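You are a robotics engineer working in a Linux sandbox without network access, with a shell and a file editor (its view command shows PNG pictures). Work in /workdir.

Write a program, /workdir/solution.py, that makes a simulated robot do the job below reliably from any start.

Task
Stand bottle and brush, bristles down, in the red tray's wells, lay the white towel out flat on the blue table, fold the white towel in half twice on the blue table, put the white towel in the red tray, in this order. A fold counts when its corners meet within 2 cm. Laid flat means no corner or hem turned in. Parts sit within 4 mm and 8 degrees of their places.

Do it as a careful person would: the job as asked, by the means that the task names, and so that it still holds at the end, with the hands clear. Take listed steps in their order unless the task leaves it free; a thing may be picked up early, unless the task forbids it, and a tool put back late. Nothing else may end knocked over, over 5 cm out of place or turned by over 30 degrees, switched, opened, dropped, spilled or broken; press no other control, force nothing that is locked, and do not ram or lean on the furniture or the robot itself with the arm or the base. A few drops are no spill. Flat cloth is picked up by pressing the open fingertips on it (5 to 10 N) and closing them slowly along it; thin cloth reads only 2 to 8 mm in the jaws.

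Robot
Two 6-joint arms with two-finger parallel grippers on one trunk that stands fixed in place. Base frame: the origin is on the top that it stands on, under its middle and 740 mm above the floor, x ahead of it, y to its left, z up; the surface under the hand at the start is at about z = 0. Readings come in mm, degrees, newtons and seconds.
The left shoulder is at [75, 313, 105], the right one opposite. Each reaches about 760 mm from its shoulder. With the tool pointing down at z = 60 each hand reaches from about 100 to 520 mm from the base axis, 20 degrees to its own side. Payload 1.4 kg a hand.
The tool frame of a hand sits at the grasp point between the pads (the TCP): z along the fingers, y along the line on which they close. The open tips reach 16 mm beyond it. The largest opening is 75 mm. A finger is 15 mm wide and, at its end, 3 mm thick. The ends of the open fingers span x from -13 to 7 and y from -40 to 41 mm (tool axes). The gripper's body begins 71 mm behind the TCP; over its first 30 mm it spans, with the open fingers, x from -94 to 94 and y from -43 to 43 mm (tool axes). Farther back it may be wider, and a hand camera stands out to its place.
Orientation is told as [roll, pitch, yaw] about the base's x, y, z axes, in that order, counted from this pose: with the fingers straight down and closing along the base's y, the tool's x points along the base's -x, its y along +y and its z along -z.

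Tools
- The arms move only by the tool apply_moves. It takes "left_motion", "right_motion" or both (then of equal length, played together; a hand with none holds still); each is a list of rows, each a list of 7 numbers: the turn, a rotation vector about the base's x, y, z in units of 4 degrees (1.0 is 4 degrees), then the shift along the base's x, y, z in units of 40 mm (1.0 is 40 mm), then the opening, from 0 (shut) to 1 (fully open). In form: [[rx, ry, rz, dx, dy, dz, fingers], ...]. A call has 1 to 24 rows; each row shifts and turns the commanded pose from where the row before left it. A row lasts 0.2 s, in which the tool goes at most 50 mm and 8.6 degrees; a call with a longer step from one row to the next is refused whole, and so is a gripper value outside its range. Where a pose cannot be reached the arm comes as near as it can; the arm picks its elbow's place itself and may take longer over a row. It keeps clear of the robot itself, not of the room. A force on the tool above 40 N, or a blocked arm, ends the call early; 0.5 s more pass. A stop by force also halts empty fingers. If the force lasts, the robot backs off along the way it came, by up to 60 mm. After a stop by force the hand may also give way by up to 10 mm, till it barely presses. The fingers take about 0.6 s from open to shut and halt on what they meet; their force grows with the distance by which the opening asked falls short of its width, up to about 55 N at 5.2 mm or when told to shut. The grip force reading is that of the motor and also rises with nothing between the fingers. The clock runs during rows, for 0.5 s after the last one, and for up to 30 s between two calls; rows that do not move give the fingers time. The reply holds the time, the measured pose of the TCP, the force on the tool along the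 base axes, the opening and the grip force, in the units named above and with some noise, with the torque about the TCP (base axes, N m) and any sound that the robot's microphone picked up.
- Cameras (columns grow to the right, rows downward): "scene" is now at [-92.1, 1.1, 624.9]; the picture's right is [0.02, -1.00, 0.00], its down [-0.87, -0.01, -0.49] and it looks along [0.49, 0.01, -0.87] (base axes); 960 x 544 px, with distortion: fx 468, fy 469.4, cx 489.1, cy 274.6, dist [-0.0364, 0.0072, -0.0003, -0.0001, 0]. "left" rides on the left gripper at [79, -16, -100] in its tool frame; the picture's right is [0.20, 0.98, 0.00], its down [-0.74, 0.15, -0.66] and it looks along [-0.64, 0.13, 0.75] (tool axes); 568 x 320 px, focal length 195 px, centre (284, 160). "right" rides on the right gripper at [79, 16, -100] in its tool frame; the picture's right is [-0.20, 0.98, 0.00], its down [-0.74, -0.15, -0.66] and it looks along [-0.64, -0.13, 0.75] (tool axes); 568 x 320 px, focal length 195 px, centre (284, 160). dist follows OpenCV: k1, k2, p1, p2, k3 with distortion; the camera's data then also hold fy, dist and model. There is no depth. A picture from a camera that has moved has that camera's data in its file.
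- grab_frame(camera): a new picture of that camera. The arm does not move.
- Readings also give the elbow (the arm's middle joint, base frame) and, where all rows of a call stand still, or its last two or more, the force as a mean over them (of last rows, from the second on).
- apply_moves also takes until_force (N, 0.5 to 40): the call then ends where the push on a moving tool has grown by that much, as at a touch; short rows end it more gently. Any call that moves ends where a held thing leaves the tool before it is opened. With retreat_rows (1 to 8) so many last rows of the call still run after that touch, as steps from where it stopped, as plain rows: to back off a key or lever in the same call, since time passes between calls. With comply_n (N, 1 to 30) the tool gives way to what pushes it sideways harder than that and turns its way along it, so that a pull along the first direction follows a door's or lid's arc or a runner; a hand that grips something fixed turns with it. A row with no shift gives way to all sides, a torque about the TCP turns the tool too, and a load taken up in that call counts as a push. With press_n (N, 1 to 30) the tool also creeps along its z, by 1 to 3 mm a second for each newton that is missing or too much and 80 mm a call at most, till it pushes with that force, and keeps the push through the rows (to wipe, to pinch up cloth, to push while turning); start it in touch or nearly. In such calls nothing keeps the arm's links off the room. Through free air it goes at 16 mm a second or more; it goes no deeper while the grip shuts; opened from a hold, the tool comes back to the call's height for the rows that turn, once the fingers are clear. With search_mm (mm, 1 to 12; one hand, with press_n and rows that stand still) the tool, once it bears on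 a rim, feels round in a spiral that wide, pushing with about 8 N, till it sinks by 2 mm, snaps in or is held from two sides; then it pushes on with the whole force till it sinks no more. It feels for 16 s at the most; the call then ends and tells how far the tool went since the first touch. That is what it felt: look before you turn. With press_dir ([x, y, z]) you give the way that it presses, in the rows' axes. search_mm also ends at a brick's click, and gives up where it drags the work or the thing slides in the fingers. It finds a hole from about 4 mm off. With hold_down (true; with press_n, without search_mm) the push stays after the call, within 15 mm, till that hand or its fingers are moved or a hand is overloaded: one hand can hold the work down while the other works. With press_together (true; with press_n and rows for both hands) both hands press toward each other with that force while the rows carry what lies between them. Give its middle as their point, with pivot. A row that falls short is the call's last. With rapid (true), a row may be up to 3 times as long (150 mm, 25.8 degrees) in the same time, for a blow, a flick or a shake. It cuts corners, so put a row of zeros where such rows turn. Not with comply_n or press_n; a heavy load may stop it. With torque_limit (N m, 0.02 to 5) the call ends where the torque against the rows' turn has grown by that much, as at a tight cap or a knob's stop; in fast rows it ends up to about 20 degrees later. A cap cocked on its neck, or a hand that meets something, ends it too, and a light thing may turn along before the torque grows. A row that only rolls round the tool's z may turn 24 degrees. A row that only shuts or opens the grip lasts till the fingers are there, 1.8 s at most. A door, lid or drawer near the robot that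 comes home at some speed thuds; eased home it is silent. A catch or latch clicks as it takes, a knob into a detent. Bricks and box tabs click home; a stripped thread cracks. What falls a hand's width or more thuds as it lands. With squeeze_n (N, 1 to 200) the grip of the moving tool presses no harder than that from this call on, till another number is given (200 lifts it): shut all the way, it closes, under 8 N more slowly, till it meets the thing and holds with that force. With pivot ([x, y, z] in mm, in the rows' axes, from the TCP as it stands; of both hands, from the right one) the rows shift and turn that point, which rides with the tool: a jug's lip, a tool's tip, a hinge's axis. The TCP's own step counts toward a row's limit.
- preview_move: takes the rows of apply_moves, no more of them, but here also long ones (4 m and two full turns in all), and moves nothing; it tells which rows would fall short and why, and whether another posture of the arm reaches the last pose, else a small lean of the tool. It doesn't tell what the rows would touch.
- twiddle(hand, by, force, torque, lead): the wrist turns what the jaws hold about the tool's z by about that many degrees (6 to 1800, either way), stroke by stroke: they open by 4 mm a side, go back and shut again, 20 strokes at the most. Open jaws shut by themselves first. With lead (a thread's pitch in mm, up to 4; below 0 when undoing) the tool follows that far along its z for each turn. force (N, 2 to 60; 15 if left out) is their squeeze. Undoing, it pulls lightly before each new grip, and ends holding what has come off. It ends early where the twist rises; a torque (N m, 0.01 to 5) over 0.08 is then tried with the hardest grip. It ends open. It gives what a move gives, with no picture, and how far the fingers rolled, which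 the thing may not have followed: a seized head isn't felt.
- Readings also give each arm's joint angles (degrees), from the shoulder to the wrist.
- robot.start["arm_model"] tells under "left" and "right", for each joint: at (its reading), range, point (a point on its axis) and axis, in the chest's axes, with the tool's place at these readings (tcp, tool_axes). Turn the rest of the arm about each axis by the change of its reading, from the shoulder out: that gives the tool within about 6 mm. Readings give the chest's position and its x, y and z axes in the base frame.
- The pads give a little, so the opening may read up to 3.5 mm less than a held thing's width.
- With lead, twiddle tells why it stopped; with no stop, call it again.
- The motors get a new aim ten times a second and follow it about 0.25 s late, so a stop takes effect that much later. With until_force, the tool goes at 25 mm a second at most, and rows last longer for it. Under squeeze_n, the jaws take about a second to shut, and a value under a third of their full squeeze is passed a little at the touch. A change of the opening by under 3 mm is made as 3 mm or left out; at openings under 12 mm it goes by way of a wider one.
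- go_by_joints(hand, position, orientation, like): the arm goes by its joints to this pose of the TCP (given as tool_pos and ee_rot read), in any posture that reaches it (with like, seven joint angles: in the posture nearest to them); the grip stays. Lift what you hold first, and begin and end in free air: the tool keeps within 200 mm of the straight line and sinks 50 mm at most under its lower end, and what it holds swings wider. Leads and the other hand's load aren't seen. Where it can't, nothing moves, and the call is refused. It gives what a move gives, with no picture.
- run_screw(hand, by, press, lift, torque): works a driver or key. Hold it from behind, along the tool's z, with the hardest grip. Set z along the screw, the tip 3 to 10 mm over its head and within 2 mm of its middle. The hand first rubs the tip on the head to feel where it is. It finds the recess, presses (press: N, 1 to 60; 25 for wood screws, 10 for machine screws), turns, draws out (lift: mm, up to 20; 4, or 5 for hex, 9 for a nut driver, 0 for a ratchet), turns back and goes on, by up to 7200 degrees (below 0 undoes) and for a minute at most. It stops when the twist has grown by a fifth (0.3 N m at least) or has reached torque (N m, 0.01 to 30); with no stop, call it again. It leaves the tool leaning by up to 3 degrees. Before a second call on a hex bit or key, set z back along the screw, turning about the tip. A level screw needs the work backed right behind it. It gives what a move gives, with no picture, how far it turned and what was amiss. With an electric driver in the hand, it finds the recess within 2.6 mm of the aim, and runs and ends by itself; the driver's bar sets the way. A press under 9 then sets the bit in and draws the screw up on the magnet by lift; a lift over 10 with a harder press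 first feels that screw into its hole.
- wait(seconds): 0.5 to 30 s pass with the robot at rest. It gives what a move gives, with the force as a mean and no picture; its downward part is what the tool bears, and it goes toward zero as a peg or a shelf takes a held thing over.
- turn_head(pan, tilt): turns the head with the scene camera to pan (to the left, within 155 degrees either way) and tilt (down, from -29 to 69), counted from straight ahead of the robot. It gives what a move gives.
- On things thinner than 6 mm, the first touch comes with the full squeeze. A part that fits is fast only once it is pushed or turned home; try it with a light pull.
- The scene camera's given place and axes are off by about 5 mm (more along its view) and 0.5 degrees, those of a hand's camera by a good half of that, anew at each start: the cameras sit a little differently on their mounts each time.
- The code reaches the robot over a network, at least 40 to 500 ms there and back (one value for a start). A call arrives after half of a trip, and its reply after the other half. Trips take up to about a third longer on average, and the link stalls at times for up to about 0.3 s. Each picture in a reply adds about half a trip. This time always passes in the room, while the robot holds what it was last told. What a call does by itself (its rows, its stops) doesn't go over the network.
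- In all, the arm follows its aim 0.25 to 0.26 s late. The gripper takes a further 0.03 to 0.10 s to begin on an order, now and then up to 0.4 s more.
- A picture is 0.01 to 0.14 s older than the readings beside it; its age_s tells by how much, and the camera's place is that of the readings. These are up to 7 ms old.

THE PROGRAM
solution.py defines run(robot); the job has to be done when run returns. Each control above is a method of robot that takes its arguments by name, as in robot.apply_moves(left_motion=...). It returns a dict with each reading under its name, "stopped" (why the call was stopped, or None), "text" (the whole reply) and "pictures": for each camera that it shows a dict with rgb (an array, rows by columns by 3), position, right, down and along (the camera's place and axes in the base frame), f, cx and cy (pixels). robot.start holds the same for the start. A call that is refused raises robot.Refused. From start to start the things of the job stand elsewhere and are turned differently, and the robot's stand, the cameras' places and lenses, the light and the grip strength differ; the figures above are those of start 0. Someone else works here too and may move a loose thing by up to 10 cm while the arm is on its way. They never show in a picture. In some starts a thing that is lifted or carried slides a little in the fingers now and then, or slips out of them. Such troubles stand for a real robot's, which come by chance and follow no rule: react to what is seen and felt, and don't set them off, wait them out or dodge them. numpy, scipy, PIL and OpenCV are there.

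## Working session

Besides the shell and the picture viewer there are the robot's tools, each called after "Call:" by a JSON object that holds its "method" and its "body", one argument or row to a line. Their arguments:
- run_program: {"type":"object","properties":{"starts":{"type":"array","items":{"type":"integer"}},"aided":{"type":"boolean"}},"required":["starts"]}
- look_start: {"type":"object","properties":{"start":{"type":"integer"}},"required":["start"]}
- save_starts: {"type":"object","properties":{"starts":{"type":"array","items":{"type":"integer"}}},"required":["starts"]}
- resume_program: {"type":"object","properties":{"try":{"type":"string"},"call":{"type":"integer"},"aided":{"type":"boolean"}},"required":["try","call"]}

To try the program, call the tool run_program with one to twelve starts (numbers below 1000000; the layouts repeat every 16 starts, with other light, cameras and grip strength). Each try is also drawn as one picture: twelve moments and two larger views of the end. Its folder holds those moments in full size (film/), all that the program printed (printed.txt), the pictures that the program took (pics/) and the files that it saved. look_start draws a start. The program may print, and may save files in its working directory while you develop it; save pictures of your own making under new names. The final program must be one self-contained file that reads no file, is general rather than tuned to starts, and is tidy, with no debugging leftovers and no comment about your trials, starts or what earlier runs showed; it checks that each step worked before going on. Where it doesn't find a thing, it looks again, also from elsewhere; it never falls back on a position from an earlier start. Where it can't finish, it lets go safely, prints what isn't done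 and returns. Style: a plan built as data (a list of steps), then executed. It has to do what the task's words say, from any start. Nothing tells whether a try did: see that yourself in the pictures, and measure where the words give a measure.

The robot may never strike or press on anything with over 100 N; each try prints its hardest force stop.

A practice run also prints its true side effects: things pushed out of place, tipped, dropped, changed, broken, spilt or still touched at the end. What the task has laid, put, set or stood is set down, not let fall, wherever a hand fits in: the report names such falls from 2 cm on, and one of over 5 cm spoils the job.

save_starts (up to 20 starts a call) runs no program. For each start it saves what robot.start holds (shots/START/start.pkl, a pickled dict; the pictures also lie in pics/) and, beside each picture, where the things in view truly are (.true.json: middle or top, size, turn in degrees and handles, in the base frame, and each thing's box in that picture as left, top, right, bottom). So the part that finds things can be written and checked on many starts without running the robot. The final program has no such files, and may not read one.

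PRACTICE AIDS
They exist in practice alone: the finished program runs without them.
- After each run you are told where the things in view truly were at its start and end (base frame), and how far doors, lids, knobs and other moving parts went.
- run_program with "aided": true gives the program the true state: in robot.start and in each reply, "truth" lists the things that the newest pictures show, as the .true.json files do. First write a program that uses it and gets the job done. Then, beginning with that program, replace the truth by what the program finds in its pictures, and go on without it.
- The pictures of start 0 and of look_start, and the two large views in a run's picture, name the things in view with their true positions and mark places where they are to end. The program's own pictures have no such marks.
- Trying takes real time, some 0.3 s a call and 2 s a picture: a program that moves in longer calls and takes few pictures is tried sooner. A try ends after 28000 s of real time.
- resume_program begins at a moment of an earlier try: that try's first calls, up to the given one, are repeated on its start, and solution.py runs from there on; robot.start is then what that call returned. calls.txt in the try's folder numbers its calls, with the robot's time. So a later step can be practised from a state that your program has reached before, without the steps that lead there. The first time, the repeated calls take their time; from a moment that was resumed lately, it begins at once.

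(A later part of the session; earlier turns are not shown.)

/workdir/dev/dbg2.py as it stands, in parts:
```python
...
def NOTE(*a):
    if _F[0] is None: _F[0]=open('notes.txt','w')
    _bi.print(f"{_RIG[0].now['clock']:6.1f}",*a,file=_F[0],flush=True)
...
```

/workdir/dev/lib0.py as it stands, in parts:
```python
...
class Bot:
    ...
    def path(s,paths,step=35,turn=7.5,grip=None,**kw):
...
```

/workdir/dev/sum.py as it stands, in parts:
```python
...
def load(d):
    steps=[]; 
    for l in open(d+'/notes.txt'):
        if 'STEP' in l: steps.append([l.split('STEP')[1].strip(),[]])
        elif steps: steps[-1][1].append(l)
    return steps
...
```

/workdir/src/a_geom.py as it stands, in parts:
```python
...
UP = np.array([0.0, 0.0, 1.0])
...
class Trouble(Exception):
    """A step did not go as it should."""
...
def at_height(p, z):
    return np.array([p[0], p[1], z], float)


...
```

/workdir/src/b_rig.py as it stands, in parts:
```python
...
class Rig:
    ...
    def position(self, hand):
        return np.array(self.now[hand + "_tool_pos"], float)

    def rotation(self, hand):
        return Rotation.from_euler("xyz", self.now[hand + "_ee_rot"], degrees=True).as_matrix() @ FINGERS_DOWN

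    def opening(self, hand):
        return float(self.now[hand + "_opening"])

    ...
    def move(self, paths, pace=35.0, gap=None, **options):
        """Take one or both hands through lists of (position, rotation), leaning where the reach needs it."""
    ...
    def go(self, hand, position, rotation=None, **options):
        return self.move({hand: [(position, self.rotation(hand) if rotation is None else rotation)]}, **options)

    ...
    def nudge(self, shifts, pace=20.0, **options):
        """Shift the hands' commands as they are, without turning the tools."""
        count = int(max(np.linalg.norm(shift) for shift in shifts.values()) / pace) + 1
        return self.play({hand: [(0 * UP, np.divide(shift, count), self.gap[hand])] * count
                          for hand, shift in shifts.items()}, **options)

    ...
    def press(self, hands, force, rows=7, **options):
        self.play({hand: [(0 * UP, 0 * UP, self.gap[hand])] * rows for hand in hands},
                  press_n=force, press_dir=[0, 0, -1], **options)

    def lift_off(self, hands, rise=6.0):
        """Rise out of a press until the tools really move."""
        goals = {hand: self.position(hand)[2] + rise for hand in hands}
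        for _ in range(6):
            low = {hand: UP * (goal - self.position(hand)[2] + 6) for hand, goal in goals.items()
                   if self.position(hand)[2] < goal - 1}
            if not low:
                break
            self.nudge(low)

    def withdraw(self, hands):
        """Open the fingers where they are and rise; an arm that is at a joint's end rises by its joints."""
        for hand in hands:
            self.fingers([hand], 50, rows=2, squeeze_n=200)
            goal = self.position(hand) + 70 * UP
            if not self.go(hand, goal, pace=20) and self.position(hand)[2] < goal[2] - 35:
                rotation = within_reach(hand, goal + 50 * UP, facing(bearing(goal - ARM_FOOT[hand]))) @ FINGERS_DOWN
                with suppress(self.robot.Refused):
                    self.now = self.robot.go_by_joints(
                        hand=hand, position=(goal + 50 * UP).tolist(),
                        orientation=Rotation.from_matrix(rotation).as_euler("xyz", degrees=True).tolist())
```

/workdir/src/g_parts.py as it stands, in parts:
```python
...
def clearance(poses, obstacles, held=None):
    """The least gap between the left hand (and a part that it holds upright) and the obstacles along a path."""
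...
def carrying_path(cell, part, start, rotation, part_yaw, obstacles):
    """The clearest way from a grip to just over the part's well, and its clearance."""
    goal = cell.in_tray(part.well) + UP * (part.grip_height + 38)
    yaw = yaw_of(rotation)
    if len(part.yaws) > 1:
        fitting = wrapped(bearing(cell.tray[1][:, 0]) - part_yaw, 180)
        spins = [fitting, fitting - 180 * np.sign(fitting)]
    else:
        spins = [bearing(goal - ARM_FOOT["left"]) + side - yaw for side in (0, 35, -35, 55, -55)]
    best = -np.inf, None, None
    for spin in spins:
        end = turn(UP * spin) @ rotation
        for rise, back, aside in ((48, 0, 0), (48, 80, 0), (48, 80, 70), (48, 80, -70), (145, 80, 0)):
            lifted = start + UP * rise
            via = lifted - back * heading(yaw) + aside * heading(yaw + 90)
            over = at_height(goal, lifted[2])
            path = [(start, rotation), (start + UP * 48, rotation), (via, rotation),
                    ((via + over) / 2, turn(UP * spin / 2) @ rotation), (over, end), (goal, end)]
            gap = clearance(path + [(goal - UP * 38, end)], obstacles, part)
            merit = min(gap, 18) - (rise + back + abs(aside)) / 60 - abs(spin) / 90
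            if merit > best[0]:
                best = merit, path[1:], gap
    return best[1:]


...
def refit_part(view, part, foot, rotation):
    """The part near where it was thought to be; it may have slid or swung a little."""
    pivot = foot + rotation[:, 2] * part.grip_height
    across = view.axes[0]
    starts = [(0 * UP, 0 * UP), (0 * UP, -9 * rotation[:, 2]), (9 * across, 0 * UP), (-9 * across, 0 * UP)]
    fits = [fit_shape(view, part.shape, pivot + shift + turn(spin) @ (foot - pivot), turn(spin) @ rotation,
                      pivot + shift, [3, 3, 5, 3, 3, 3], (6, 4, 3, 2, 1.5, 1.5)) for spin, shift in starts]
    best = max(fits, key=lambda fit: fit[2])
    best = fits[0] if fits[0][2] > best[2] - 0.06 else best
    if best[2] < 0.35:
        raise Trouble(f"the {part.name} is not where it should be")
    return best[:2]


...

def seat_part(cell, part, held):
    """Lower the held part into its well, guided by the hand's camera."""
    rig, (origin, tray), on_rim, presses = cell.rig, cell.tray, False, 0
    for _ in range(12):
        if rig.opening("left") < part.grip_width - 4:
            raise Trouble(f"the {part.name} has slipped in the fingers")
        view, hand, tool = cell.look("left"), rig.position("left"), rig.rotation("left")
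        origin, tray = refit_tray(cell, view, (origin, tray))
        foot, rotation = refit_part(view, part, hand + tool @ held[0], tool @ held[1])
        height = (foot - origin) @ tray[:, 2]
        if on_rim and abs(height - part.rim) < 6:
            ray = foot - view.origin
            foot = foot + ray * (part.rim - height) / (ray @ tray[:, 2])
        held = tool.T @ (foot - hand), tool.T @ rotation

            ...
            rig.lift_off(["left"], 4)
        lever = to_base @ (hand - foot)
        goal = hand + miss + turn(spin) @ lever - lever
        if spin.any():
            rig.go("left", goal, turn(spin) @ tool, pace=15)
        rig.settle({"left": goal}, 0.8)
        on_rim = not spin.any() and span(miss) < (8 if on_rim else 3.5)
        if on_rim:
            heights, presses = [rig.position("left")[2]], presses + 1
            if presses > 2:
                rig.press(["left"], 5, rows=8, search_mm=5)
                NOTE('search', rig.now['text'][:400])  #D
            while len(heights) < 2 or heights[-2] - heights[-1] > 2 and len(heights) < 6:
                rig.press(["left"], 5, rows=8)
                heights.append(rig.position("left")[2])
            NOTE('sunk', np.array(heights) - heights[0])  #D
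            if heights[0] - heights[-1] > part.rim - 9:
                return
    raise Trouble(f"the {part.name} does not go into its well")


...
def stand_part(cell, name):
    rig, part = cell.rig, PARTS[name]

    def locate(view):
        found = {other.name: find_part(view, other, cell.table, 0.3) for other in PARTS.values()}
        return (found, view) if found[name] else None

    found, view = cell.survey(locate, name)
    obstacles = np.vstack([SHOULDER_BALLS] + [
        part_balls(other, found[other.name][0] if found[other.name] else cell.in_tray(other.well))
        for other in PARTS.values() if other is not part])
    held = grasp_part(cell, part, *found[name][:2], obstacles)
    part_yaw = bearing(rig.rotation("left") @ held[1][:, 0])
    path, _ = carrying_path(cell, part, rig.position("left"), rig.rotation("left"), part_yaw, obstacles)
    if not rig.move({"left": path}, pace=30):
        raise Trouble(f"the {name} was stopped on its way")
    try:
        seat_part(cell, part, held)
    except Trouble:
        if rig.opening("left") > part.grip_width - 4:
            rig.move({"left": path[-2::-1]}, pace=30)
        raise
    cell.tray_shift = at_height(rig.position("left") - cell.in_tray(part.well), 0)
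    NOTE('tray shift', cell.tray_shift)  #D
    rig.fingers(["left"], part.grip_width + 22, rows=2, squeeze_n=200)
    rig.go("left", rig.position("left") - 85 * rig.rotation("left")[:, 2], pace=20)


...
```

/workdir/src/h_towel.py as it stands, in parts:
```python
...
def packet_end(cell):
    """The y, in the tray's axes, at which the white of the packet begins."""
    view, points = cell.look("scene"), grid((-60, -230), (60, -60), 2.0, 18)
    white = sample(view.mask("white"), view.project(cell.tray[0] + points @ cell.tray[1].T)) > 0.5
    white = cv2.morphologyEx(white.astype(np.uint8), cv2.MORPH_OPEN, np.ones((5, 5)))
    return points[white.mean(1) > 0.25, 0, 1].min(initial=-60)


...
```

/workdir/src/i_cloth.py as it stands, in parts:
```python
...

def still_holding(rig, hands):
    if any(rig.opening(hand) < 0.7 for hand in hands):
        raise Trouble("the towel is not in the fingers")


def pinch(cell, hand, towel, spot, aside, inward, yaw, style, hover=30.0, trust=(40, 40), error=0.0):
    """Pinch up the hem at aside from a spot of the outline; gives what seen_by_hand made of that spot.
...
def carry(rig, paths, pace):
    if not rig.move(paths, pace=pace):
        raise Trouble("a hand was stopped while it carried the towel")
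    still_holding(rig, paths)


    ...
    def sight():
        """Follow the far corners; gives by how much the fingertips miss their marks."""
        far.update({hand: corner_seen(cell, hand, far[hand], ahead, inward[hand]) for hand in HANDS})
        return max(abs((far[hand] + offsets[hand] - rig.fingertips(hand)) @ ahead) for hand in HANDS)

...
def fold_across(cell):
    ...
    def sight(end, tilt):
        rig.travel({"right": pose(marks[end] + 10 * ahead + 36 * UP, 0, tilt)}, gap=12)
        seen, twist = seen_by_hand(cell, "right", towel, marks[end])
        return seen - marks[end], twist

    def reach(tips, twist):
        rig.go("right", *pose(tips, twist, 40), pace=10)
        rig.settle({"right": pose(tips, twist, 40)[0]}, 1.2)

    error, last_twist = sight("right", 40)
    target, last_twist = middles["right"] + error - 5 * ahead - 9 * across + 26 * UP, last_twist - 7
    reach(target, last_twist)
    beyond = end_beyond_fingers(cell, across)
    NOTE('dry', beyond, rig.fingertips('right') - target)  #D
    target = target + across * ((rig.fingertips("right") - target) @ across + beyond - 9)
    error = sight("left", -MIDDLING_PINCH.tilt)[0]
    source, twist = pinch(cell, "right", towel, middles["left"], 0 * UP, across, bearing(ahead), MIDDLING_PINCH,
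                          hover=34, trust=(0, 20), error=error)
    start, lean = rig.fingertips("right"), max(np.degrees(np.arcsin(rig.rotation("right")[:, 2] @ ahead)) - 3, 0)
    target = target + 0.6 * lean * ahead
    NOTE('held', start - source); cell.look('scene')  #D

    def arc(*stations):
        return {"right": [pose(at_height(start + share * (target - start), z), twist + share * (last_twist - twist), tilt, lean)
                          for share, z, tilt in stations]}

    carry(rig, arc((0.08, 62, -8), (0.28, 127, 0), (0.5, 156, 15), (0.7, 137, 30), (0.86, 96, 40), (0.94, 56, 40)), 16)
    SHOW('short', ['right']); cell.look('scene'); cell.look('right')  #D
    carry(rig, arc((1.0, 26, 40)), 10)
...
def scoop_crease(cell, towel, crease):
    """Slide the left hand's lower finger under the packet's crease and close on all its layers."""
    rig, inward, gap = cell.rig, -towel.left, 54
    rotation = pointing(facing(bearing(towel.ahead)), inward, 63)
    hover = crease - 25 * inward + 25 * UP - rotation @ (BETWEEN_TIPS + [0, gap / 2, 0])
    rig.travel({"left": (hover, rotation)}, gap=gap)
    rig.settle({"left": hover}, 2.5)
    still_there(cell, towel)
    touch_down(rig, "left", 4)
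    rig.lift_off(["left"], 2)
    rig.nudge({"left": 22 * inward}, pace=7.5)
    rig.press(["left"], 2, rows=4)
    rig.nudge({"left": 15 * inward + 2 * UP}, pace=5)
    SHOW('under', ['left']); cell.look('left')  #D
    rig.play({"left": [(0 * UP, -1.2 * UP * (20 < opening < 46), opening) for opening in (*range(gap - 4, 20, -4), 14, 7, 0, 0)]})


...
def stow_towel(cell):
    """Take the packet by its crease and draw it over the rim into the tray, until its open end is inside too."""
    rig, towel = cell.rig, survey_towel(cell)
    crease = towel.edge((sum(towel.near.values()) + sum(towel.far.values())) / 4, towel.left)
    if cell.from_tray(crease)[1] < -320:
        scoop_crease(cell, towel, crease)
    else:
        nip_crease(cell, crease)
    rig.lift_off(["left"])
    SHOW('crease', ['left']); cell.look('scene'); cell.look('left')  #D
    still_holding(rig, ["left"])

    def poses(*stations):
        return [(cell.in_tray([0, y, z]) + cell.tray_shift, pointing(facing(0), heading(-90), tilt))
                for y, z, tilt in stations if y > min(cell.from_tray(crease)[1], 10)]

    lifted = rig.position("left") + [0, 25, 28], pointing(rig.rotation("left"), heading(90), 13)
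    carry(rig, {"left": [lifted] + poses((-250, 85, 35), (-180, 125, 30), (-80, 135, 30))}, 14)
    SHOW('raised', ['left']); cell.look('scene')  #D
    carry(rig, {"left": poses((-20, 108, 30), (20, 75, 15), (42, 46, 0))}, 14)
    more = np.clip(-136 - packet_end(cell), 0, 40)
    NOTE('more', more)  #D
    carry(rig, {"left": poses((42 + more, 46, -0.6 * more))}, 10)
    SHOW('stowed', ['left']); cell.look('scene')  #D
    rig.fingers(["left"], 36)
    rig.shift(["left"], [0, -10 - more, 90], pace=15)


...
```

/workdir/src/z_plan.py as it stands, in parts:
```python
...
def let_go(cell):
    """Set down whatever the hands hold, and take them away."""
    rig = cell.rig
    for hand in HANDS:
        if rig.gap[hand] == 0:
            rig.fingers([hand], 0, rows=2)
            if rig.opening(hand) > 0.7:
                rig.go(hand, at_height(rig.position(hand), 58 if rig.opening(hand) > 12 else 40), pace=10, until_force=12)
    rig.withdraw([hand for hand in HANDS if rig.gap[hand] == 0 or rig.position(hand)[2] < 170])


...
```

```bash
cd /workdir && awk '$1>395 && $1<425' runs/051_start201/trace.txt | cut -c1-230; echo; awk '$1>345 && $1<385' runs/051_start202/trace.txt | cut -c1-230; echo;  awk '$1>370 && $1<415' runs/051_start207/trace.txt | cut -c1-230
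```

```text
 398.1 L [272.9, -211.1, 63.1] [-63.8, 0.1, -1.0] o53.5 rows 35   [[332, -437, 9], [329, -434, 3], [318, -430, 23], [323, -436, 14]] top 37.0
 399.1 L [269.2, -207.3, 55.1] [-63.8, 0.1, -1.1] o53.5 rows 1   [[332, -437, 9], [329, -434, 3], [318, -430, 23], [323, -436, 14]] top 37.0
 401.1 L [269.2, -207.0, 36.6] [-63.9, 0.0, -1.0] o53.5 rows 4 {'until_force': 12}  [[332, -437, 9], [329, -434, 3], [318, -430, 23], [323, -436, 14]] top 37.0
 403.3 L [269.3, -208.6, 24.3] [-65.1, -0.5, -1.4] o53.5 rows 7 {'press_n': 4, 'press_dir': [0, 0, -1]}  [[332, -437, 9], [329, -434, 3], [318, -430, 23], [323, -436, 14]] top 37.0
 404.3 L [269.2, -208.6, 24.7] [-65.1, -0.5, -1.4] o53.5 rows 1   [[332, -437, 9], [329, -434, 3], [318, -430, 23], [323, -436, 14]] top 37.0
 405.4 L [268.7, -207.0, 24.9] [-64.3, -0.1, -1.2] o53.5 rows 1   [[332, -437, 9], [329, -434, 3], [318, -430, 23], [323, -436, 14]] top 37.0
 406.4 L [267.3, -204.5, 25.0] [-63.2, 0.7, -1.1] o53.5 rows 1   [[332, -437, 9], [329, -434, 3], [318, -430, 23], [323, -436, 14]] top 37.0
 407.4 L [265.9, -203.4, 30.2] [-62.7, 1.1, -1.1] o53.5 rows 1   [[332, -437, 9], [329, -434, 3], [318, -430, 23], [323, -436, 14]] top 37.0
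 408.7 L [269.5, -224.1, 45.1] [-63.9, -0.1, -1.0] o53.5 rows 3   [[332, -437, 9], [329, -434, 3], [318, -430, 23], [323, -436, 14]] top 37.0
 410.3 L [269.1, -223.9, 33.9] [-63.3, 0.4, -1.0] o53.5 rows 4 {'press_n': 2, 'press_dir': [0, 0, -1]}  [[332, -437, 9], [329, -434, 3], [320, -429, 23], [323, -436, 14]] top 38.0
 411.9 L [270.5, -238.5, 34.9] [-63.7, 0.2, -1.0] o53.5 rows 4   [[331, -440, 9], [329, -437, 3], [319, -432, 23], [322, -439, 14]] top 35.0
 415.6 L [270.7, -240.5, 29.8] [-63.6, 0.3, -0.8] o0.0 rows 12   [[331, -440, 9], [329, -437, 3], [319, -432, 23], [322, -439, 14]] top 42.0
 416.8 L [270.0, -238.8, 27.1] [-62.8, 0.8, -0.8] o0.0 rows 1   [[331, -440, 9], [329, -437, 3], [319, -432, 23], [322, -439, 14]] top 39.0
 417.8 L [269.7, -238.2, 40.4] [-62.5, 1.0, -0.8] o0.0 rows 1   [[331, -440, 9], [329, -437, 3], [319, -432, 23], [322, -439, 14]] top 35.0
 419.0 L [269.6, -238.1, 40.2] [-62.4, 1.1, -0.8] o0.0 rows 2   [[331, -440, 9], [329, -437, 3], [319, -432, 23], [322, -439, 14]] top 35.0
 420.6 L [269.5, -238.6, 41.4] [-62.5, 1.0, -0.8] o50.0 rows 2 {'squeeze_n': 200}  [[331, -440, 9], [329, -437, 3], [319, -432, 23], [322, -439, 14]] top 35.0
 422.1 L [269.9, -239.2, 110.5] [-62.7, 0.9, -0.9] o50.0 rows 4   [[331, -440, 9], [329, -437, 3], [319, -432, 23], [322, -439, 14]] top 35.0

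 348.3 L [280.3, -204.7, 59.8] [-63.4, -0.1, -6.2] o54.0 rows 35   [[333, -431, 15], [332, -428, 3], [315, -438, 23], [315, -447, 7]] top 34.0
 349.2 L [279.7, -206.0, 55.8] [-63.4, -0.1, -6.3] o54.0 rows 1   [[333, -431, 15], [332, -428, 3], [315, -438, 23], [315, -447, 7]] top 34.0
 351.1 L [280.0, -206.5, 39.2] [-63.4, 0.0, -6.1] o54.0 rows 4 {'until_force': 12}  [[333, -431, 15], [332, -428, 3], [315, -438, 23], [315, -447, 7]] top 34.0
 353.1 L [280.4, -208.2, 35.6] [-64.5, -0.5, -6.5] o54.0 rows 7 {'press_n': 4, 'press_dir': [0, 0, -1]}  [[333, -431, 15], [332, -428, 3], [315, -438, 23], [315, -447, 7]] top 34.0
 354.0 L [280.8, -207.9, 35.7] [-64.6, -0.5, -6.4] o54.0 rows 1   [[333, -431, 15], [332, -428, 3], [315, -438, 23], [315, -447, 7]] top 34.0
 354.9 L [280.4, -208.1, 36.1] [-64.5, -0.4, -6.4] o54.0 rows 1   [[333, -431, 15], [332, -428, 3], [315, -438, 23], [315, -447, 7]] top 34.0
 355.8 L [278.9, -205.4, 36.7] [-63.2, 0.6, -6.2] o54.0 rows 1   [[333, -431, 15], [332, -428, 3], [315, -438, 23], [315, -447, 7]] top 34.0
 357.1 L [277.8, -226.0, 47.3] [-63.6, -0.2, -6.2] o54.0 rows 3   [[333, -431, 15], [332, -428, 3], [315, -438, 23], [315, -447, 7]] top 34.0
 358.6 L [277.0, -225.7, 36.4] [-63.0, 0.4, -6.1] o54.0 rows 4 {'press_n': 2, 'press_dir': [0, 0, -1]}  [[333, -431, 15], [332, -428, 3], [315, -438, 23], [315, -447, 7]] top 34.0
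 360.1 L [276.3, -240.2, 38.5] [-63.5, -0.1, -6.1] o54.0 rows 4   [[333, -431, 15], [332, -428, 3], [315, -438, 23], [315, -447, 7]] top 35.0
 363.5 L [276.8, -242.5, 32.9] [-63.7, -0.3, -6.2] o7.4 rows 12   [[333, -431, 15], [332, -428, 3], [315, -438, 23], [315, -447, 7]] top 37.0
 364.4 L [276.1, -241.1, 31.7] [-63.1, 0.2, -6.2] o7.4 rows 1   [[333, -431, 15], [332, -428, 3], [315, -438, 23], [315, -447, 8]] top 36.0
 365.3 L [274.8, -240.5, 39.6] [-62.9, 0.3, -6.2] o7.4 rows 1   [[334, -430, 15], [332, -427, 3], [316, -437, 23], [316, -446, 8]] top 41.0
 372.5 L [267.7, 112.9, 145.6] [-30.5, -0.6, 0.0] o7.0 rows 29   [[356, -17, 8], [352, -12, 3], [340, -29, 19], [341, -33, 4]] top 152.0 tray [265.0, 200.0]
 375.8 L [265.7, 240.4, 51.7] [-2.0, -0.3, 0.2] o7.0 rows 13   [[354, 72, 14], [354, 80, 7], [340, 64, 28], [342, 60, 15]] top 58.0 tray [265.0, 200.0]
 377.3 L [264.6, 248.2, 44.5] [6.9, -0.3, 0.9] o6.7 rows 2   [[354, 78, 14], [353, 86, 7], [340, 71, 28], [342, 66, 15]] top 51.0 tray [265.0, 200.0]
 378.4 L [265.3, 259.2, 43.5] [10.8, -0.3, 0.7] o35.9 rows 1   [[354, 78, 14], [354, 86, 7], [340, 70, 28], [342, 66, 15]] top 38.0 tray [265.0, 200.0]
 380.5 L [260.3, 236.7, 128.1] [11.5, 1.1, 0.4] o35.9 rows 7   [[354, 78, 14], [354, 86, 7], [340, 70, 28], [342, 66, 15]] top 38.0 tray [265.0, 200.0]
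 384.8 L [48.6, 644.5, 191.6] [0.6, -13.3, 92.1] o35.9 rows 18   [[354, 78, 14], [354, 86, 7], [340, 70, 28], [342, 66, 15]] top 38.0

 371.6 L [261.7, -96.1, 61.6] [-63.6, -0.1, 0.5] o53.4 rows 30   [[323, -339, 9], [324, -334, 3], [319, -330, 23], [329, -330, 14]] top 36.0
 372.5 L [260.6, -97.4, 54.7] [-63.5, 0.0, 0.3] o53.4 rows 1   [[323, -339, 9], [324, -334, 3], [319, -330, 23], [329, -330, 14]] top 36.0
 374.3 L [261.6, -98.6, 36.2] [-63.6, -0.1, 0.3] o53.4 rows 4 {'until_force': 12}  [[323, -339, 9], [324, -334, 3], [319, -330, 23], [329, -330, 14]] top 36.0
 376.4 L [261.9, -100.0, 35.2] [-64.9, -0.6, -0.2] o53.4 rows 7 {'press_n': 4, 'press_dir': [0, 0, -1]}  [[323, -339, 9], [324, -334, 3], [319, -330, 23], [329, -330, 14]] top 36.0
 377.3 L [261.9, -100.1, 35.6] [-64.9, -0.6, -0.2] o53.4 rows 1   [[323, -339, 9], [324, -334, 3], [319, -330, 23], [329, -330, 14]] top 36.0
 378.2 L [261.1, -98.0, 36.0] [-64.0, 0.0, 0.1] o53.4 rows 1   [[323, -339, 9], [324, -334, 3], [319, -330, 23], [329, -330, 14]] top 36.0
 379.1 L [258.6, -95.2, 38.7] [-63.0, 0.9, 0.2] o53.4 rows 1   [[323, -339, 9], [324, -334, 3], [319, -330, 23], [329, -330, 14]] top 36.0
 380.4 L [259.1, -117.5, 46.3] [-63.7, -0.3, 0.2] o53.4 rows 3   [[323, -339, 9], [324, -334, 3], [319, -330, 23], [329, -330, 14]] top 36.0
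 381.9 L [259.3, -118.1, 36.4] [-63.3, 0.0, 0.2] o53.4 rows 4 {'press_n': 2, 'press_dir': [0, 0, -1]}  [[323, -339, 9], [324, -334, 3], [319, -330, 23], [329, -330, 14]] top 36.0
 383.4 L [258.7, -131.4, 37.3] [-63.5, -0.2, 0.2] o53.4 rows 4   [[323, -339, 9], [324, -334, 3], [319, -330, 23], [329, -330, 14]] top 36.0
 391.6 L [260.1, -134.3, 31.6] [-63.4, 0.0, 0.4] o8.6 rows 12   [[324, -338, 9], [324, -334, 3], [320, -329, 23], [329, -330, 14]] top 36.0
 392.5 L [258.5, -131.7, 30.9] [-62.4, 0.8, 0.3] o8.6 rows 1   [[324, -337, 9], [324, -333, 3], [322, -327, 23], [329, -329, 14]] top 37.0
 393.4 L [259.4, -131.6, 44.6] [-62.3, 0.9, 0.4] o8.6 rows 1   [[325, -335, 9], [325, -330, 3], [323, -324, 23], [330, -326, 14]] top 42.0
 400.6 L [265.7, 223.3, 139.4] [-30.2, -0.3, -0.2] o8.2 rows 29   [[339, 62, 8], [339, 67, 3], [338, 69, 21], [344, 69, 13]] top 137.0 tray [265.0, 300.0]
 403.7 L [265.9, 343.5, 48.3] [-2.4, 0.2, -0.3] o7.4 rows 12   [[343, 150, 13], [346, 156, 7], [346, 162, 27], [349, 160, 18]] top 45.0 tray [265.0, 300.0]
 405.4 L [264.9, 363.8, 45.1] [11.8, 0.3, -0.1] o7.0 rows 3   [[342, 172, 13], [344, 178, 7], [345, 185, 27], [348, 183, 18]] top 49.0 tray [265.0, 300.0]
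 406.4 L [265.9, 367.2, 45.3] [12.9, -0.2, -0.1] o36.3 rows 1   [[342, 172, 13], [345, 178, 7], [346, 185, 27], [348, 183, 18]] top 39.0 tray [265.0, 300.0]
 408.6 L [264.2, 338.8, 132.1] [13.1, 0.1, -0.3] o36.3 rows 7   [[342, 172, 13], [345, 178, 7], [346, 185, 27], [348, 183, 18]] top 39.0 tray [265.0, 300.0]
 412.9 L [46.5, 648.0, 196.5] [1.0, -13.6, 92.1] o36.3 rows 18   [[342, 172, 13], [345, 178, 7], [346, 185, 27], [348, 183, 18]] top 39.0
```

```bash
cd /workdir && for d in runs/04[789]_start* runs/05[01]_start*; do echo "$(basename $d) $(grep ' more ' $d/notes.txt | awk '{print $3}' | tr '\n' ' ') $(grep ' stowed ' $d/notes.txt | tail -1 | cut -d' ' -f4-8) | $(grep 'in tray' $d/notes.txt | tail -1 | cut -c8-90) | $(tail -1 $d/notes.txt | cut -c23-110)"; done 2>/dev/null | cut -c1-250
```

```text
047_start101 2.0  L [266.7, 187.2, 43.6] [0.8, | in tray [ -76.2 -139.4    5. ] [92.3 87.5  5. ] |  [[326, 26, 13], [330, 27, 7], [338, 25, 25], [319, 15, 15]] top 34.0 open 0.29
047_start103 14.0  L [269.7, 142.6, 45.7] [6.3, | in tray [ -79.2 -146.3    5. ] [90.1 95.3  5. ] |  [[329, -20, 11], [328, -13, 7], [340, -17, 25], [343, -24, 12]] top 38.0 open 0.28
047_start104 0.0  L [262.2, 139.8, 45.6] [-0.3, | in tray [ -81.8 -141.2    5. ] [78.8 94.4  5. ] |  [[323, -18, 13], [323, -17, 7], [326, -8, 28], [323, -19, 18]] top 42.0 open 0.27
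047_start106 28.0  L [266.3, 256.9, 41.6] [14.0, | in tray [ -76.6 -142.9    5. ] [90.8 88.8  5. ] |  [[336, 82, 13], [339, 80, 7], [326, 72, 24], [330, 57, 7]] top 46.0 open 0.27
047_start107   |  |  [[476, -548, 8], [476, -548, 3], [464, -552, 18], [449, -558, 3]] top 70.0 open 0.2
047_start109   |  |  [[664, -430, -737], [677, -481, -737], [622, -550, -737], [650, -488, -738]] top -683.0
047_start110 8.0  L [269.0, 295.1, 44.9] [4.2, | in tray [ -78.5 -134.5    5. ] [87.3 93.5  5. ] |  [[317, 126, 11], [317, 135, 7], [320, 121, 23], [319, 115, 11]] top 39.0 open 0.28
047_start111   |  |  [303.0, 389.0, 42.0] yaw -29.0 tilt 83
047_start120 12.0  L [264.5, 151.0, 46.3] [5.8, | in tray [ -76.4 -143.4    5. ] [88.5 98.1  5. ] |  [[338, -14, 12], [334, -8, 7], [338, -11, 28], [343, -19, 16]] top 38.0 open 0.27
047_start127 12.0  L [263.5, 356.2, 45.4] [5.1, | in tray [ -74.1 -138.5    5. ] [88.9 90.2  5. ] |  [[322, 177, 12], [333, 184, 7], [336, 170, 22], [334, 173, 14]] top 37.0 open 0.29
047_start96   |  |  [[655, -529, -733], [680, -528, -737], [745, -623, -737], [663, -530, -737]] top -679.0
047_start99 4.0  L [268.3, 239.7, 45.1] [1.6, | in tray [ -75.3 -137.8    5. ] [79.7 87.1  5. ] |  [[327, 75, 12], [328, 79, 7], [326, 77, 28], [317, 65, 15]] top 48.0 open 0.27
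048_start111 10.0  L [273.0, 339.7, 44.1] [3.3, | in tray [ -60.5 -139.     5. ] [97.6 79.8  5. ] |  [[347, 159, 14], [349, 163, 7], [351, 178, 24], [349, 181, 18]] top 42.0 open 0.26
048_start112 0.0  L [270.9, 248.4, 46.4] [-0.1, | in tray [ -81.1 -135.7    5. ] [83.8 87.6  5. ] |  [[328, 68, 12], [327, 76, 7], [329, 80, 24], [327, 72, 18]] top 39.0 open 0.27
048_start113   |  |  [462.0, 105.0, 12.0] yaw 3.0 tilt 92
048_start114 10.0  L [264.0, 251.7, 44.8] [3.9, | in tray [ -69.  -144.1    5. ] [92.5 79.   5. ] |  [[325, 54, 16], [321, 51, 7], [320, 72, 25], [314, 59, 19]] top 46.0 open 0.26
048_start115 0.0  L [268.0, 239.2, 46.1] [-0.5, | in tray [ -80.5 -134.7    5. ] [89.9 89.4  5. ] |  [[331, 77, 7], [323, 71, 13], [328, 81, 20], [337, 90, 28]] top 41.0 open 0.26
048_start116 0.0  L [272.4, 247.4, 44.4] [-0.3, | in tray [ -80.6 -131.1    5. ] [82.7 95.5  5. ] |  [[321, 75, 12], [320, 77, 7], [329, 93, 24], [326, 82, 18]] top 41.0 open 0.27
048_start117 0.0  L [267.4, 184.4, 44.0] [-0.3, | in tray [ -80.9 -138.4    5. ] [78.1 80.7  5. ] |  [[318, 14, 13], [316, 22, 8], [320, 23, 30], [319, 16, 19]] top 39.0 open 0.27
048_start118 0.0  L [269.9, 243.8, 46.5] [0.3, | in tray [ -62.6 -130.6    5. ] [95.4 87.8  5. ] |  [[347, 68, 13], [346, 75, 7], [348, 84, 24], [352, 77, 18]] top 41.0 open 0.27
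048_start119 18.0  L [269.8, 155.0, 44.1] [10.2, | in tray [ -78.  -142.8    5. ] [92.4 81.9  5. ] |  [[334, -34, 12], [334, -25, 7], [341, -13, 29], [338, -27, 18]] top 41.0 open 0.27
048_start121   |  |  [283.0, 333.0, 53.0] yaw 88.0 tilt 49
048_start123 4.0  L [271.4, 196.4, 43.0] [1.7, | in tray [ -67.2 -143.7    5. ] [81.5 73.1  5. ] |  [[340, 13, 7], [325, 3, 12], [335, 18, 19], [332, 19, 27]] top 46.0 open 0.26
048_start126   |  |  [79.0, 438.0, 19.0] yaw 35.0 tilt 90
049_start113 2.0  L [268.0, 234.3, 45.5] [0.3, | in tray [ -75.1 -136.7    5. ] [89.4 87.2  5. ] |  [[326, 71, 12], [329, 77, 7], [322, 72, 27], [318, 66, 18]] top 38.0 open 0.27
049_start118 2.0  L [264.0, 242.4, 45.2] [0.7, | in tray [ -74.7 -138.7    5. ] [84.6 84.   5. ] |  [[338, 68, 12], [337, 74, 7], [336, 76, 27], [340, 72, 18]] top 42.0 open 0.27
049_start121 20.0  L [263.1, 243.9, 42.6] [10.2, | in tray [ -60.4 -155.1    5. ] [98.8 66.2  5. ] |  [[350, 50, 13], [351, 54, 7], [349, 59, 24], [344, 48, 18]] top 41.0 open 0.27
049_start123 8.0  L [266.7, 195.1, 43.7] [3.2, | in tray [ -74.3 -141.7    5. ] [83.9 75.1  5. ] |  [[329, 5, 12], [328, 10, 7], [325, 18, 28], [325, 6, 18]] top 39.0 open 0.26
049_start126 0.0  L [272.4, 294.6, 45.4] [-0.1, | in tray [ -66.9 -132.3    5. ] [87.4 86.7  5. ] |  [[327, 115, 12], [329, 120, 7], [331, 123, 28], [328, 117, 18]] top 39.0 open 0.27
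049_start34 0.0  L [265.4, 245.0, 46.4] [-0.6, | in tray [ -74.2 -135.     5. ] [81.1 81.4  5. ] |  [[330, 67, 14], [329, 68, 7], [328, 78, 23], [317, 65, 18]] top 41.0 open 0.27
049_start55 22.0  L [270.0, 161.1, 44.0] [12.9, | in tray [ -67.4 -137.5    5. ] [90.6 91.9  5. ] |  [[337, -26, 12], [338, -20, 7], [334, -19, 27], [335, -30, 16]] top 39.0 open 0.27
049_start57 22.0  L [267.3, 245.8, 41.9] [11.3, | in tray [ -43.7 -148.5    5. ] [125.4  71.8   5. ] |  [[352, 47, 12], [352, 53, 7], [352, 60, 25], [353, 50, 18]] top 40.0 open 0.26
049_start63 6.0  L [262.3, 352.9, 45.7] [3.3, | in tray [ -68.7 -125.6    5. ] [95.2 97.3  5. ] |  [[353, 173, 11], [356, 186, 7], [347, 183, 24], [350, 181, 18]] top 39.0 open 0.27
049_start82 8.0  L [262.7, 242.1, 42.8] [3.1, | in tray [ -65.6 -142.3    5. ] [92.8 76.3  5. ] |  [[328, 54, 16], [329, 54, 7], [325, 69, 23], [315, 55, 19]] top 44.0 open 0.26
049_start86 12.0  L [269.4, 256.9, 41.3] [6.2, | in tray [ -74.8 -137.     5. ] [86.8 91.6  5. ] |  [[341, 73, 12], [344, 82, 7], [338, 80, 25], [339, 76, 18]] top 37.0 open 0.27
049_start96 0.0  L [271.5, 247.7, 46.5] [0.1, | in tray [ -77.5 -137.3    5. ] [86.9 93.2  5. ] |  [[340, 74, 13], [342, 80, 7], [336, 86, 25], [338, 77, 18]] top 38.0 open 0.27
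050_start200   |  | 
050_start201   |  | 
050_start202   |  | 
050_start203   |  | 
050_start204   |  | 
050_start205   |  | 
050_start206   |  | 
050_start207   |  | 
050_start208   |  | 
050_start209   |  | 
050_start210   |  | 
050_start211   |  | 
051_start201   | in tray [ -75.9 -661.4    5. ] [  86.3 -437.5    5. ] | 
051_start202 16.0  L [264.6, 248.2, 44.5] [6.9, | in tray [ -72.5 -147.6    5. ] [94.4 88.3  5. ] | 
051_start203 6.0  L [272.0, 195.7, 43.5] [2.8, | in tray [ -75.9 -145.1    5. ] [94.  93.3  5. ] | 
051_start205   |  | 
051_start207 20.0  L [264.9, 363.8, 45.1] [11.8, | in tray [ -67.2 -126.9    5. ] [100.1  97.5   5. ] | 
051_start210   |  | 
```

```bash
cd /workdir && cp -r src src_051 && python3 - <<'E'
import re
def sub(f,a,b,n=1):
    s=open(f).read(); assert s.count(a)>=1,(f,a); open(f,'w').write(s.replace(a,b) if n==0 else s.replace(a,b,n))
g='src/g_parts.py'
sub(g,'''    """The clearest way from a grip to just over the part's well, and its clearance."""''',
'''    """The clearest way from a grip to just over the part's well, and its clearance.

    It runs high enough for a part that slides down in the fingers to pass over the tray's wall.
    """''')
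sub(g,'''((48, 0, 0), (48, 80, 0), (48, 80, 70), (48, 80, -70), (145, 80, 0)):''','''((85, 0, 0), (85, 80, 0), (85, 80, 70), (85, 80, -70), (145, 80, 0)):''')
sub(g,'''(start + UP * 48, rotation), (via, rotation),''','''(start + UP * 85, rotation), (via, rotation),''')
sub(g,'''    starts = [(0 * UP, 0 * UP), (0 * UP, -9 * rotation[:, 2]), (9 * across, 0 * UP), (-9 * across, 0 * UP)]
''','''    starts = [(0 * UP, -slide * rotation[:, 2]) for slide in (0, 9, 22, 35, 48)] + [(9 * across, 0 * UP), (-9 * across, 0 * UP)]
''')
sub(g,'''        if rig.opening("left") < part.grip_width - 4:
            raise Trouble(f"the {part.name} has slipped in the fingers")
''','''        still_holding(rig, ["left"], part.name)
''')
sub(g,'''            heights, presses = [rig.position("left")[2]], presses + 1
''','''            height, presses = rig.position("left")[2], presses + 1
''')
sub(g,'''            while len(heights) < 2 or heights[-2] - heights[-1] > 2 and len(heights) < 6:
                rig.press(["left"], 5, rows=8)
                heights.append(rig.position("left")[2])
            NOTE('sunk', np.array(heights) - heights[0])  #D
            if heights[0] - heights[-1] > part.rim - 9:
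''','''            rig.bear_down("left", 5)
            NOTE('sunk', height - rig.position("left")[2])  #D
            if height - rig.position("left")[2] > part.rim - 9:
''')
sub(g,'''    if not rig.move({"left": path}, pace=30):
        raise Trouble(f"the {name} was stopped on its way")
    try:
        seat_part(cell, part, held)
    except Trouble:
        if rig.opening("left") > part.grip_width - 4:
            rig.move({"left": path[-2::-1]}, pace=30)
        raise
''','''    carry_part(rig, part, path[:-1])
    if rig.opening("left") > part.grip_width - 4:
        carry_part(rig, part, path[-1:])
    try:
        seat_part(cell, part, held)
    except Trouble:
        carry_part(rig, part, path[-2::-1])
        raise
''')
sub(g,'''def seat_part(cell, part, held):''','''def carry_part(rig, part, path):
    """Follow a path; a part that has slid in the fingers and was caught again is carried on."""
    for pose in path:
        arrived = rig.go("left", *pose, pace=30)
        still_holding(rig, ["left"], part.name)
        if not arrived and not ("left the tool" in str(rig.now["stopped"]) and rig.go("left", *pose, pace=30)):
            raise Trouble(f"the {part.name} was stopped on its way")


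def seat_part(cell, part, held):''')
b='src/b_rig.py'
sub(b,'''    def lift_off(self, hands, rise=6.0):''','''    def bear_down(self, hand, force, floor=0.0):
        """Press until the tool sinks no more, or has come down to a height."""
        for _ in range(8):
            height = self.position(hand)[2]
            self.press([hand], force, rows=8)
            if self.position(hand)[2] > height - 2 or self.position(hand)[2] < floor:
                break

    def lift_off(self, hands, rise=6.0):''')
i='src/i_cloth.py'
sub(i,'''def still_holding(rig, hands):
    if any(rig.opening(hand) < 0.7 for hand in hands):
        raise Trouble("the towel is not in the fingers")


''','')
sub(b,'''                        orientation=Rotation.from_matrix(rotation).as_euler("xyz", degrees=True).tolist())
''','''                        orientation=Rotation.from_matrix(rotation).as_euler("xyz", degrees=True).tolist())


def still_holding(rig, hands, thing="towel"):
    if any(rig.opening(hand) < 0.7 for hand in hands):
        raise Trouble(f"the {thing} is not in the fingers")
''')
sub(i,'''    rig.lift_off(["left"], 2)
    rig.nudge({"left": 22 * inward}, pace=7.5)
    rig.press(["left"], 2, rows=4)
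''','''    floor = rig.position("left")[2]
    rig.lift_off(["left"], 2)
    rig.nudge({"left": 22 * inward}, pace=7.5)
    rig.bear_down("left", 2, floor + 2.5, rows=4)
''')
sub(b,'def bear_down(self, hand, force, floor=0.0):','def bear_down(self, hand, force, floor=0.0, rows=8):')
sub(b,'self.press([hand], force, rows=8)\n            if','self.press([hand], force, rows)\n            if')
sub(i,'''    more = np.clip(-136 - packet_end(cell), 0, 40)
    NOTE('more', more)  #D
    carry(rig, {"left": poses((42 + more, 46, -0.6 * more))}, 10)
''','''    more = 0.0
    for _ in range(2):
        more = np.clip(more - 136 - packet_end(cell), more, 40)
        NOTE('more', more)  #D
        carry(rig, {"left": poses((42 + more, 46, -0.6 * more))}, 10)
''')
sub(i,'''    error, last_twist = sight("right", 40)
    target, last_twist = middles["right"] + error - 5 * ahead - 9 * across + 26 * UP, last_twist - 7
''','''    end_error, last_twist = sight("right", 40)
    target, last_twist = middles["right"] + end_error - 3 * ahead - 9 * across + 26 * UP, last_twist - 7
''')
sub(i,'''    target = target + 0.6 * lean * ahead
''','''    target = target + ahead * (0.6 * lean + 0.4 * (source - middles["left"] - end_error) @ ahead)
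''')
z='src/z_plan.py'
sub(z,'''            if rig.opening(hand) > 0.7:
                rig.go(hand, at_height(rig.position(hand), 58 if rig.opening(hand) > 12 else 40), pace=10, until_force=12)
''','''            if rig.opening(hand) > 12:
                rig.bear_down(hand, 4, floor=45)
            elif rig.opening(hand) > 0.7:
                rig.go(hand, at_height(rig.position(hand), 40), pace=10, until_force=12)
''')
E
grep -n "trust=(0, 20)" -B3 -A6 src/i_cloth.py; grep -n "hand sees" runs/051_start202/notes.txt
```

```text
329-    target = target + across * ((rig.fingertips("right") - target) @ across + beyond - 9)
330-    error = sight("left", -MIDDLING_PINCH.tilt)[0]
331-    source, twist = pinch(cell, "right", towel, middles["left"], 0 * UP, across, bearing(ahead), MIDDLING_PINCH,
332:                          hover=34, trust=(0, 20), error=error)
333-    start, lean = rig.fingertips("right"), max(np.degrees(np.arcsin(rig.rotation("right")[:, 2] @ ahead)) - 3, 0)
334-    target = target + ahead * (0.6 * lean + 0.4 * (source - middles["left"] - end_error) @ ahead)
335-    NOTE('held', start - source); cell.look('scene')  #D
336-
337-    def arc(*stations):
338-        return {"right": [pose(at_height(start + share * (target - start), z), twist + share * (last_twist - twist), tilt, lean)
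36:  99.4 hand sees right [406.4  -9.7   0. ] [16.4 18.6  0. ] 2 0.92
41: 128.9 hand sees left [252.  -79.1   0. ] [2. 4. 0.] 0 0.99
53: 180.2 hand sees left [252.  -15.5   0. ] [10.1  1.6  0. ] 0 0.99
57: 199.0 hand sees right [ 246.5 -433.5    0. ] [-9.7 -7.3  0. ] 2 0.91
94: 290.9 hand sees right [ 209.  -432.5    0. ] [-21.  -6.   0.] 0 0.87
98: 303.3 hand sees right [207.1  -8.3   0. ] [ 1.5 15.1  0. ] 2 0.96
102: 306.6 hand sees right [268.9  -0.3   0. ] [ 3.1 -1.9  0. ] 2 0.99
```

```bash
cd /workdir && sed -i 's/end_error - 3 \* ahead/end_error - 2 * ahead/' src/i_cloth.py && ls shots | tr '\n' ' '; ls shots/0 shots/0/pics; cat dev/off.py | head -40; python3 -c "
import json;print(json.dumps(json.load(open('/workdir/shots/0/pics/000_scene.true.json')))[:1500])"
```

```text
0 1 10 100 101 102 103 104 105 106 107 108 109 11 110 111 112 113 114 115 116 117 118 119 12 120 121 122 123 124 125 126 127 128 129 13 130 131 132 133 134 135 136 137 138 139 14 15 2 3 4 5 6 7 8 9 shots/0:
pics
start.pkl

shots/0/pics:
000_left.json
000_left.png
000_left.true.json
000_right.json
000_right.png
000_right.true.json
000_scene.json
000_scene.png
000_scene.true.json
import sys,pickle,json,glob,os
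NOTE=print
for f in sorted(os.path.basename(x)[:-3] for x in glob.glob('/workdir/src/[a-y]_*.py')):
    if os.path.exists(f'/workdir/src/{f}.py'): exec(open(f'/workdir/src/{f}.py').read())
np.set_printoptions(suppress=True, precision=1, linewidth=200)
def logged(run):
    d=glob.glob(f'/workdir/runs/{run:03d}_*')[0] if isinstance(run,int) else run
    out={}
    for tag,c,p,n,t in pickle.load(open(d+'/log.pkl','rb')):
        p=dict(p); p['rgb']=cv2.imread(f'{d}/{tag}_{c}.png')[:,:,::-1].copy(); out[f'{tag}_{c}']=(p,n,t)
    return out
def shot(s):
    d=pickle.load(open(f'/workdir/shots/{s}/start.pkl','rb'))
    return d,json.load(open(f'/workdir/shots/{s}/pics/000_scene.true.json'))['things']
def save(ims,cols,path='/tmp/a.png'):
    ims=[np.clip(i if i.ndim==3 else np.dstack([i]*3),0,255).astype(np.uint8) for i in ims]
    H=max(i.shape[0] for i in ims); W=max(i.shape[1] for i in ims)
    S=np.zeros((H*((len(ims)+cols-1)//cols),W*cols,3),np.uint8)
    for k,i in enumerate(ims): S[k//cols*H:k//cols*H+i.shape[0],k%cols*W:k%cols*W+i.shape[1]]=i
    cv2.imwrite(path,S[:,:,::-1])
def overlay(view,items,box=None,k=2):
    im=cv2.resize(view.rgb,None,fx=k,fy=k,interpolation=cv2.INTER_CUBIC).copy()
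    for shape,p,R in items:
        for q in (view.project(shape.edges(view,p,R)[0])+.5)*k-.5:
            if abs(q).max()<1e4: im[int(np.clip(round(q[1]),0,im.shape[0]-1)),int(np.clip(round(q[0]),0,im.shape[1]-1))]=(255,255,0)
    return im if box is None else im[box[1]*k:box[3]*k,box[0]*k:box[2]*k]
def tru(t,n):
    x=[q for q in t if n in q['name']]
    return x[-1] if x else None
def hand(n,h='left'):
    return np.array(n[h+'_tool_pos'],float),Rotation.from_euler('xyz',n[h+'_ee_rot'],degrees=True).as_matrix()@FINGERS_DOWN
{"time_s": 0.0, "things": [{"name": "green spotter bottle", "centre": [471.0, 396.0, 62.0], "size": [38.0, 38.0, 124.0], "yaw": 180.0, "tilt": 0, "foot_top_z": [0.0, 124.0], "box": [231, 108, 278, 173]}, {"name": "tamping brush", "centre": [511.0, 201.0, 53.0], "size": [26.0, 34.0, 106.0], "yaw": -144.0, "tilt": 0, "foot_top_z": [0.0, 106.0], "box": [361, 97, 390, 157]}, {"name": "white towel", "centre": [343.0, -215.0, 9.0], "corners": [[555.0, -96.0, 18.0], [234.0, -71.0, 3.0], [179.0, -355.0, 3.0], [414.0, -362.0, 17.0]], "top_z": 42.0, "own_corners": [[350.0, -307.0, 9.0], [555.0, -96.0, 18.0], [234.0, -71.0, 3.0], [179.0, -355.0, 3.0]], "lies_open": 0.67, "box": [529, 125, 737, 322]}, {"name": "blue table", "top": [265.0, 10.0, 0.0], "size": [920.0, 620.0], "yaw": -90.0}, {"name": "red tray", "top": [265.0, 168.0, 4.0], "size": [256.0, 192.0], "yaw": 90.0}, {"name": "red tray", "centre": [265.0, 200.0, 18.0], "size": [330.0, 200.0, 35.0], "yaw": 90.0, "tilt": 0, "foot_top_z": [0.0, 35.0], "box": [228, 200, 469, 328]}, {"name": "red carpet disc", "centre": [291.0, -570.0, 24.0], "size": [21.0, 21.0, 13.0], "yaw": 90.0, "tilt": 0, "foot_top_z": [17.0, 30.0], "box": [848, 244, 866, 259]}, {"name": "blue carpet disc", "centre": [237.0, -570.0, 24.0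], "size": [21.0, 21.0, 13.0], "yaw": 90.0, "tilt": 0, "foot_top_z": [17.0, 30.0], "box": [860, 274, 880, 290]}, {"name": "clear press plate", "centre": [255.0, 830.0, 20.0], "size": [140.0, 56.0, 5.0], "yaw": 90.0, "tilt": 0, "foo
```

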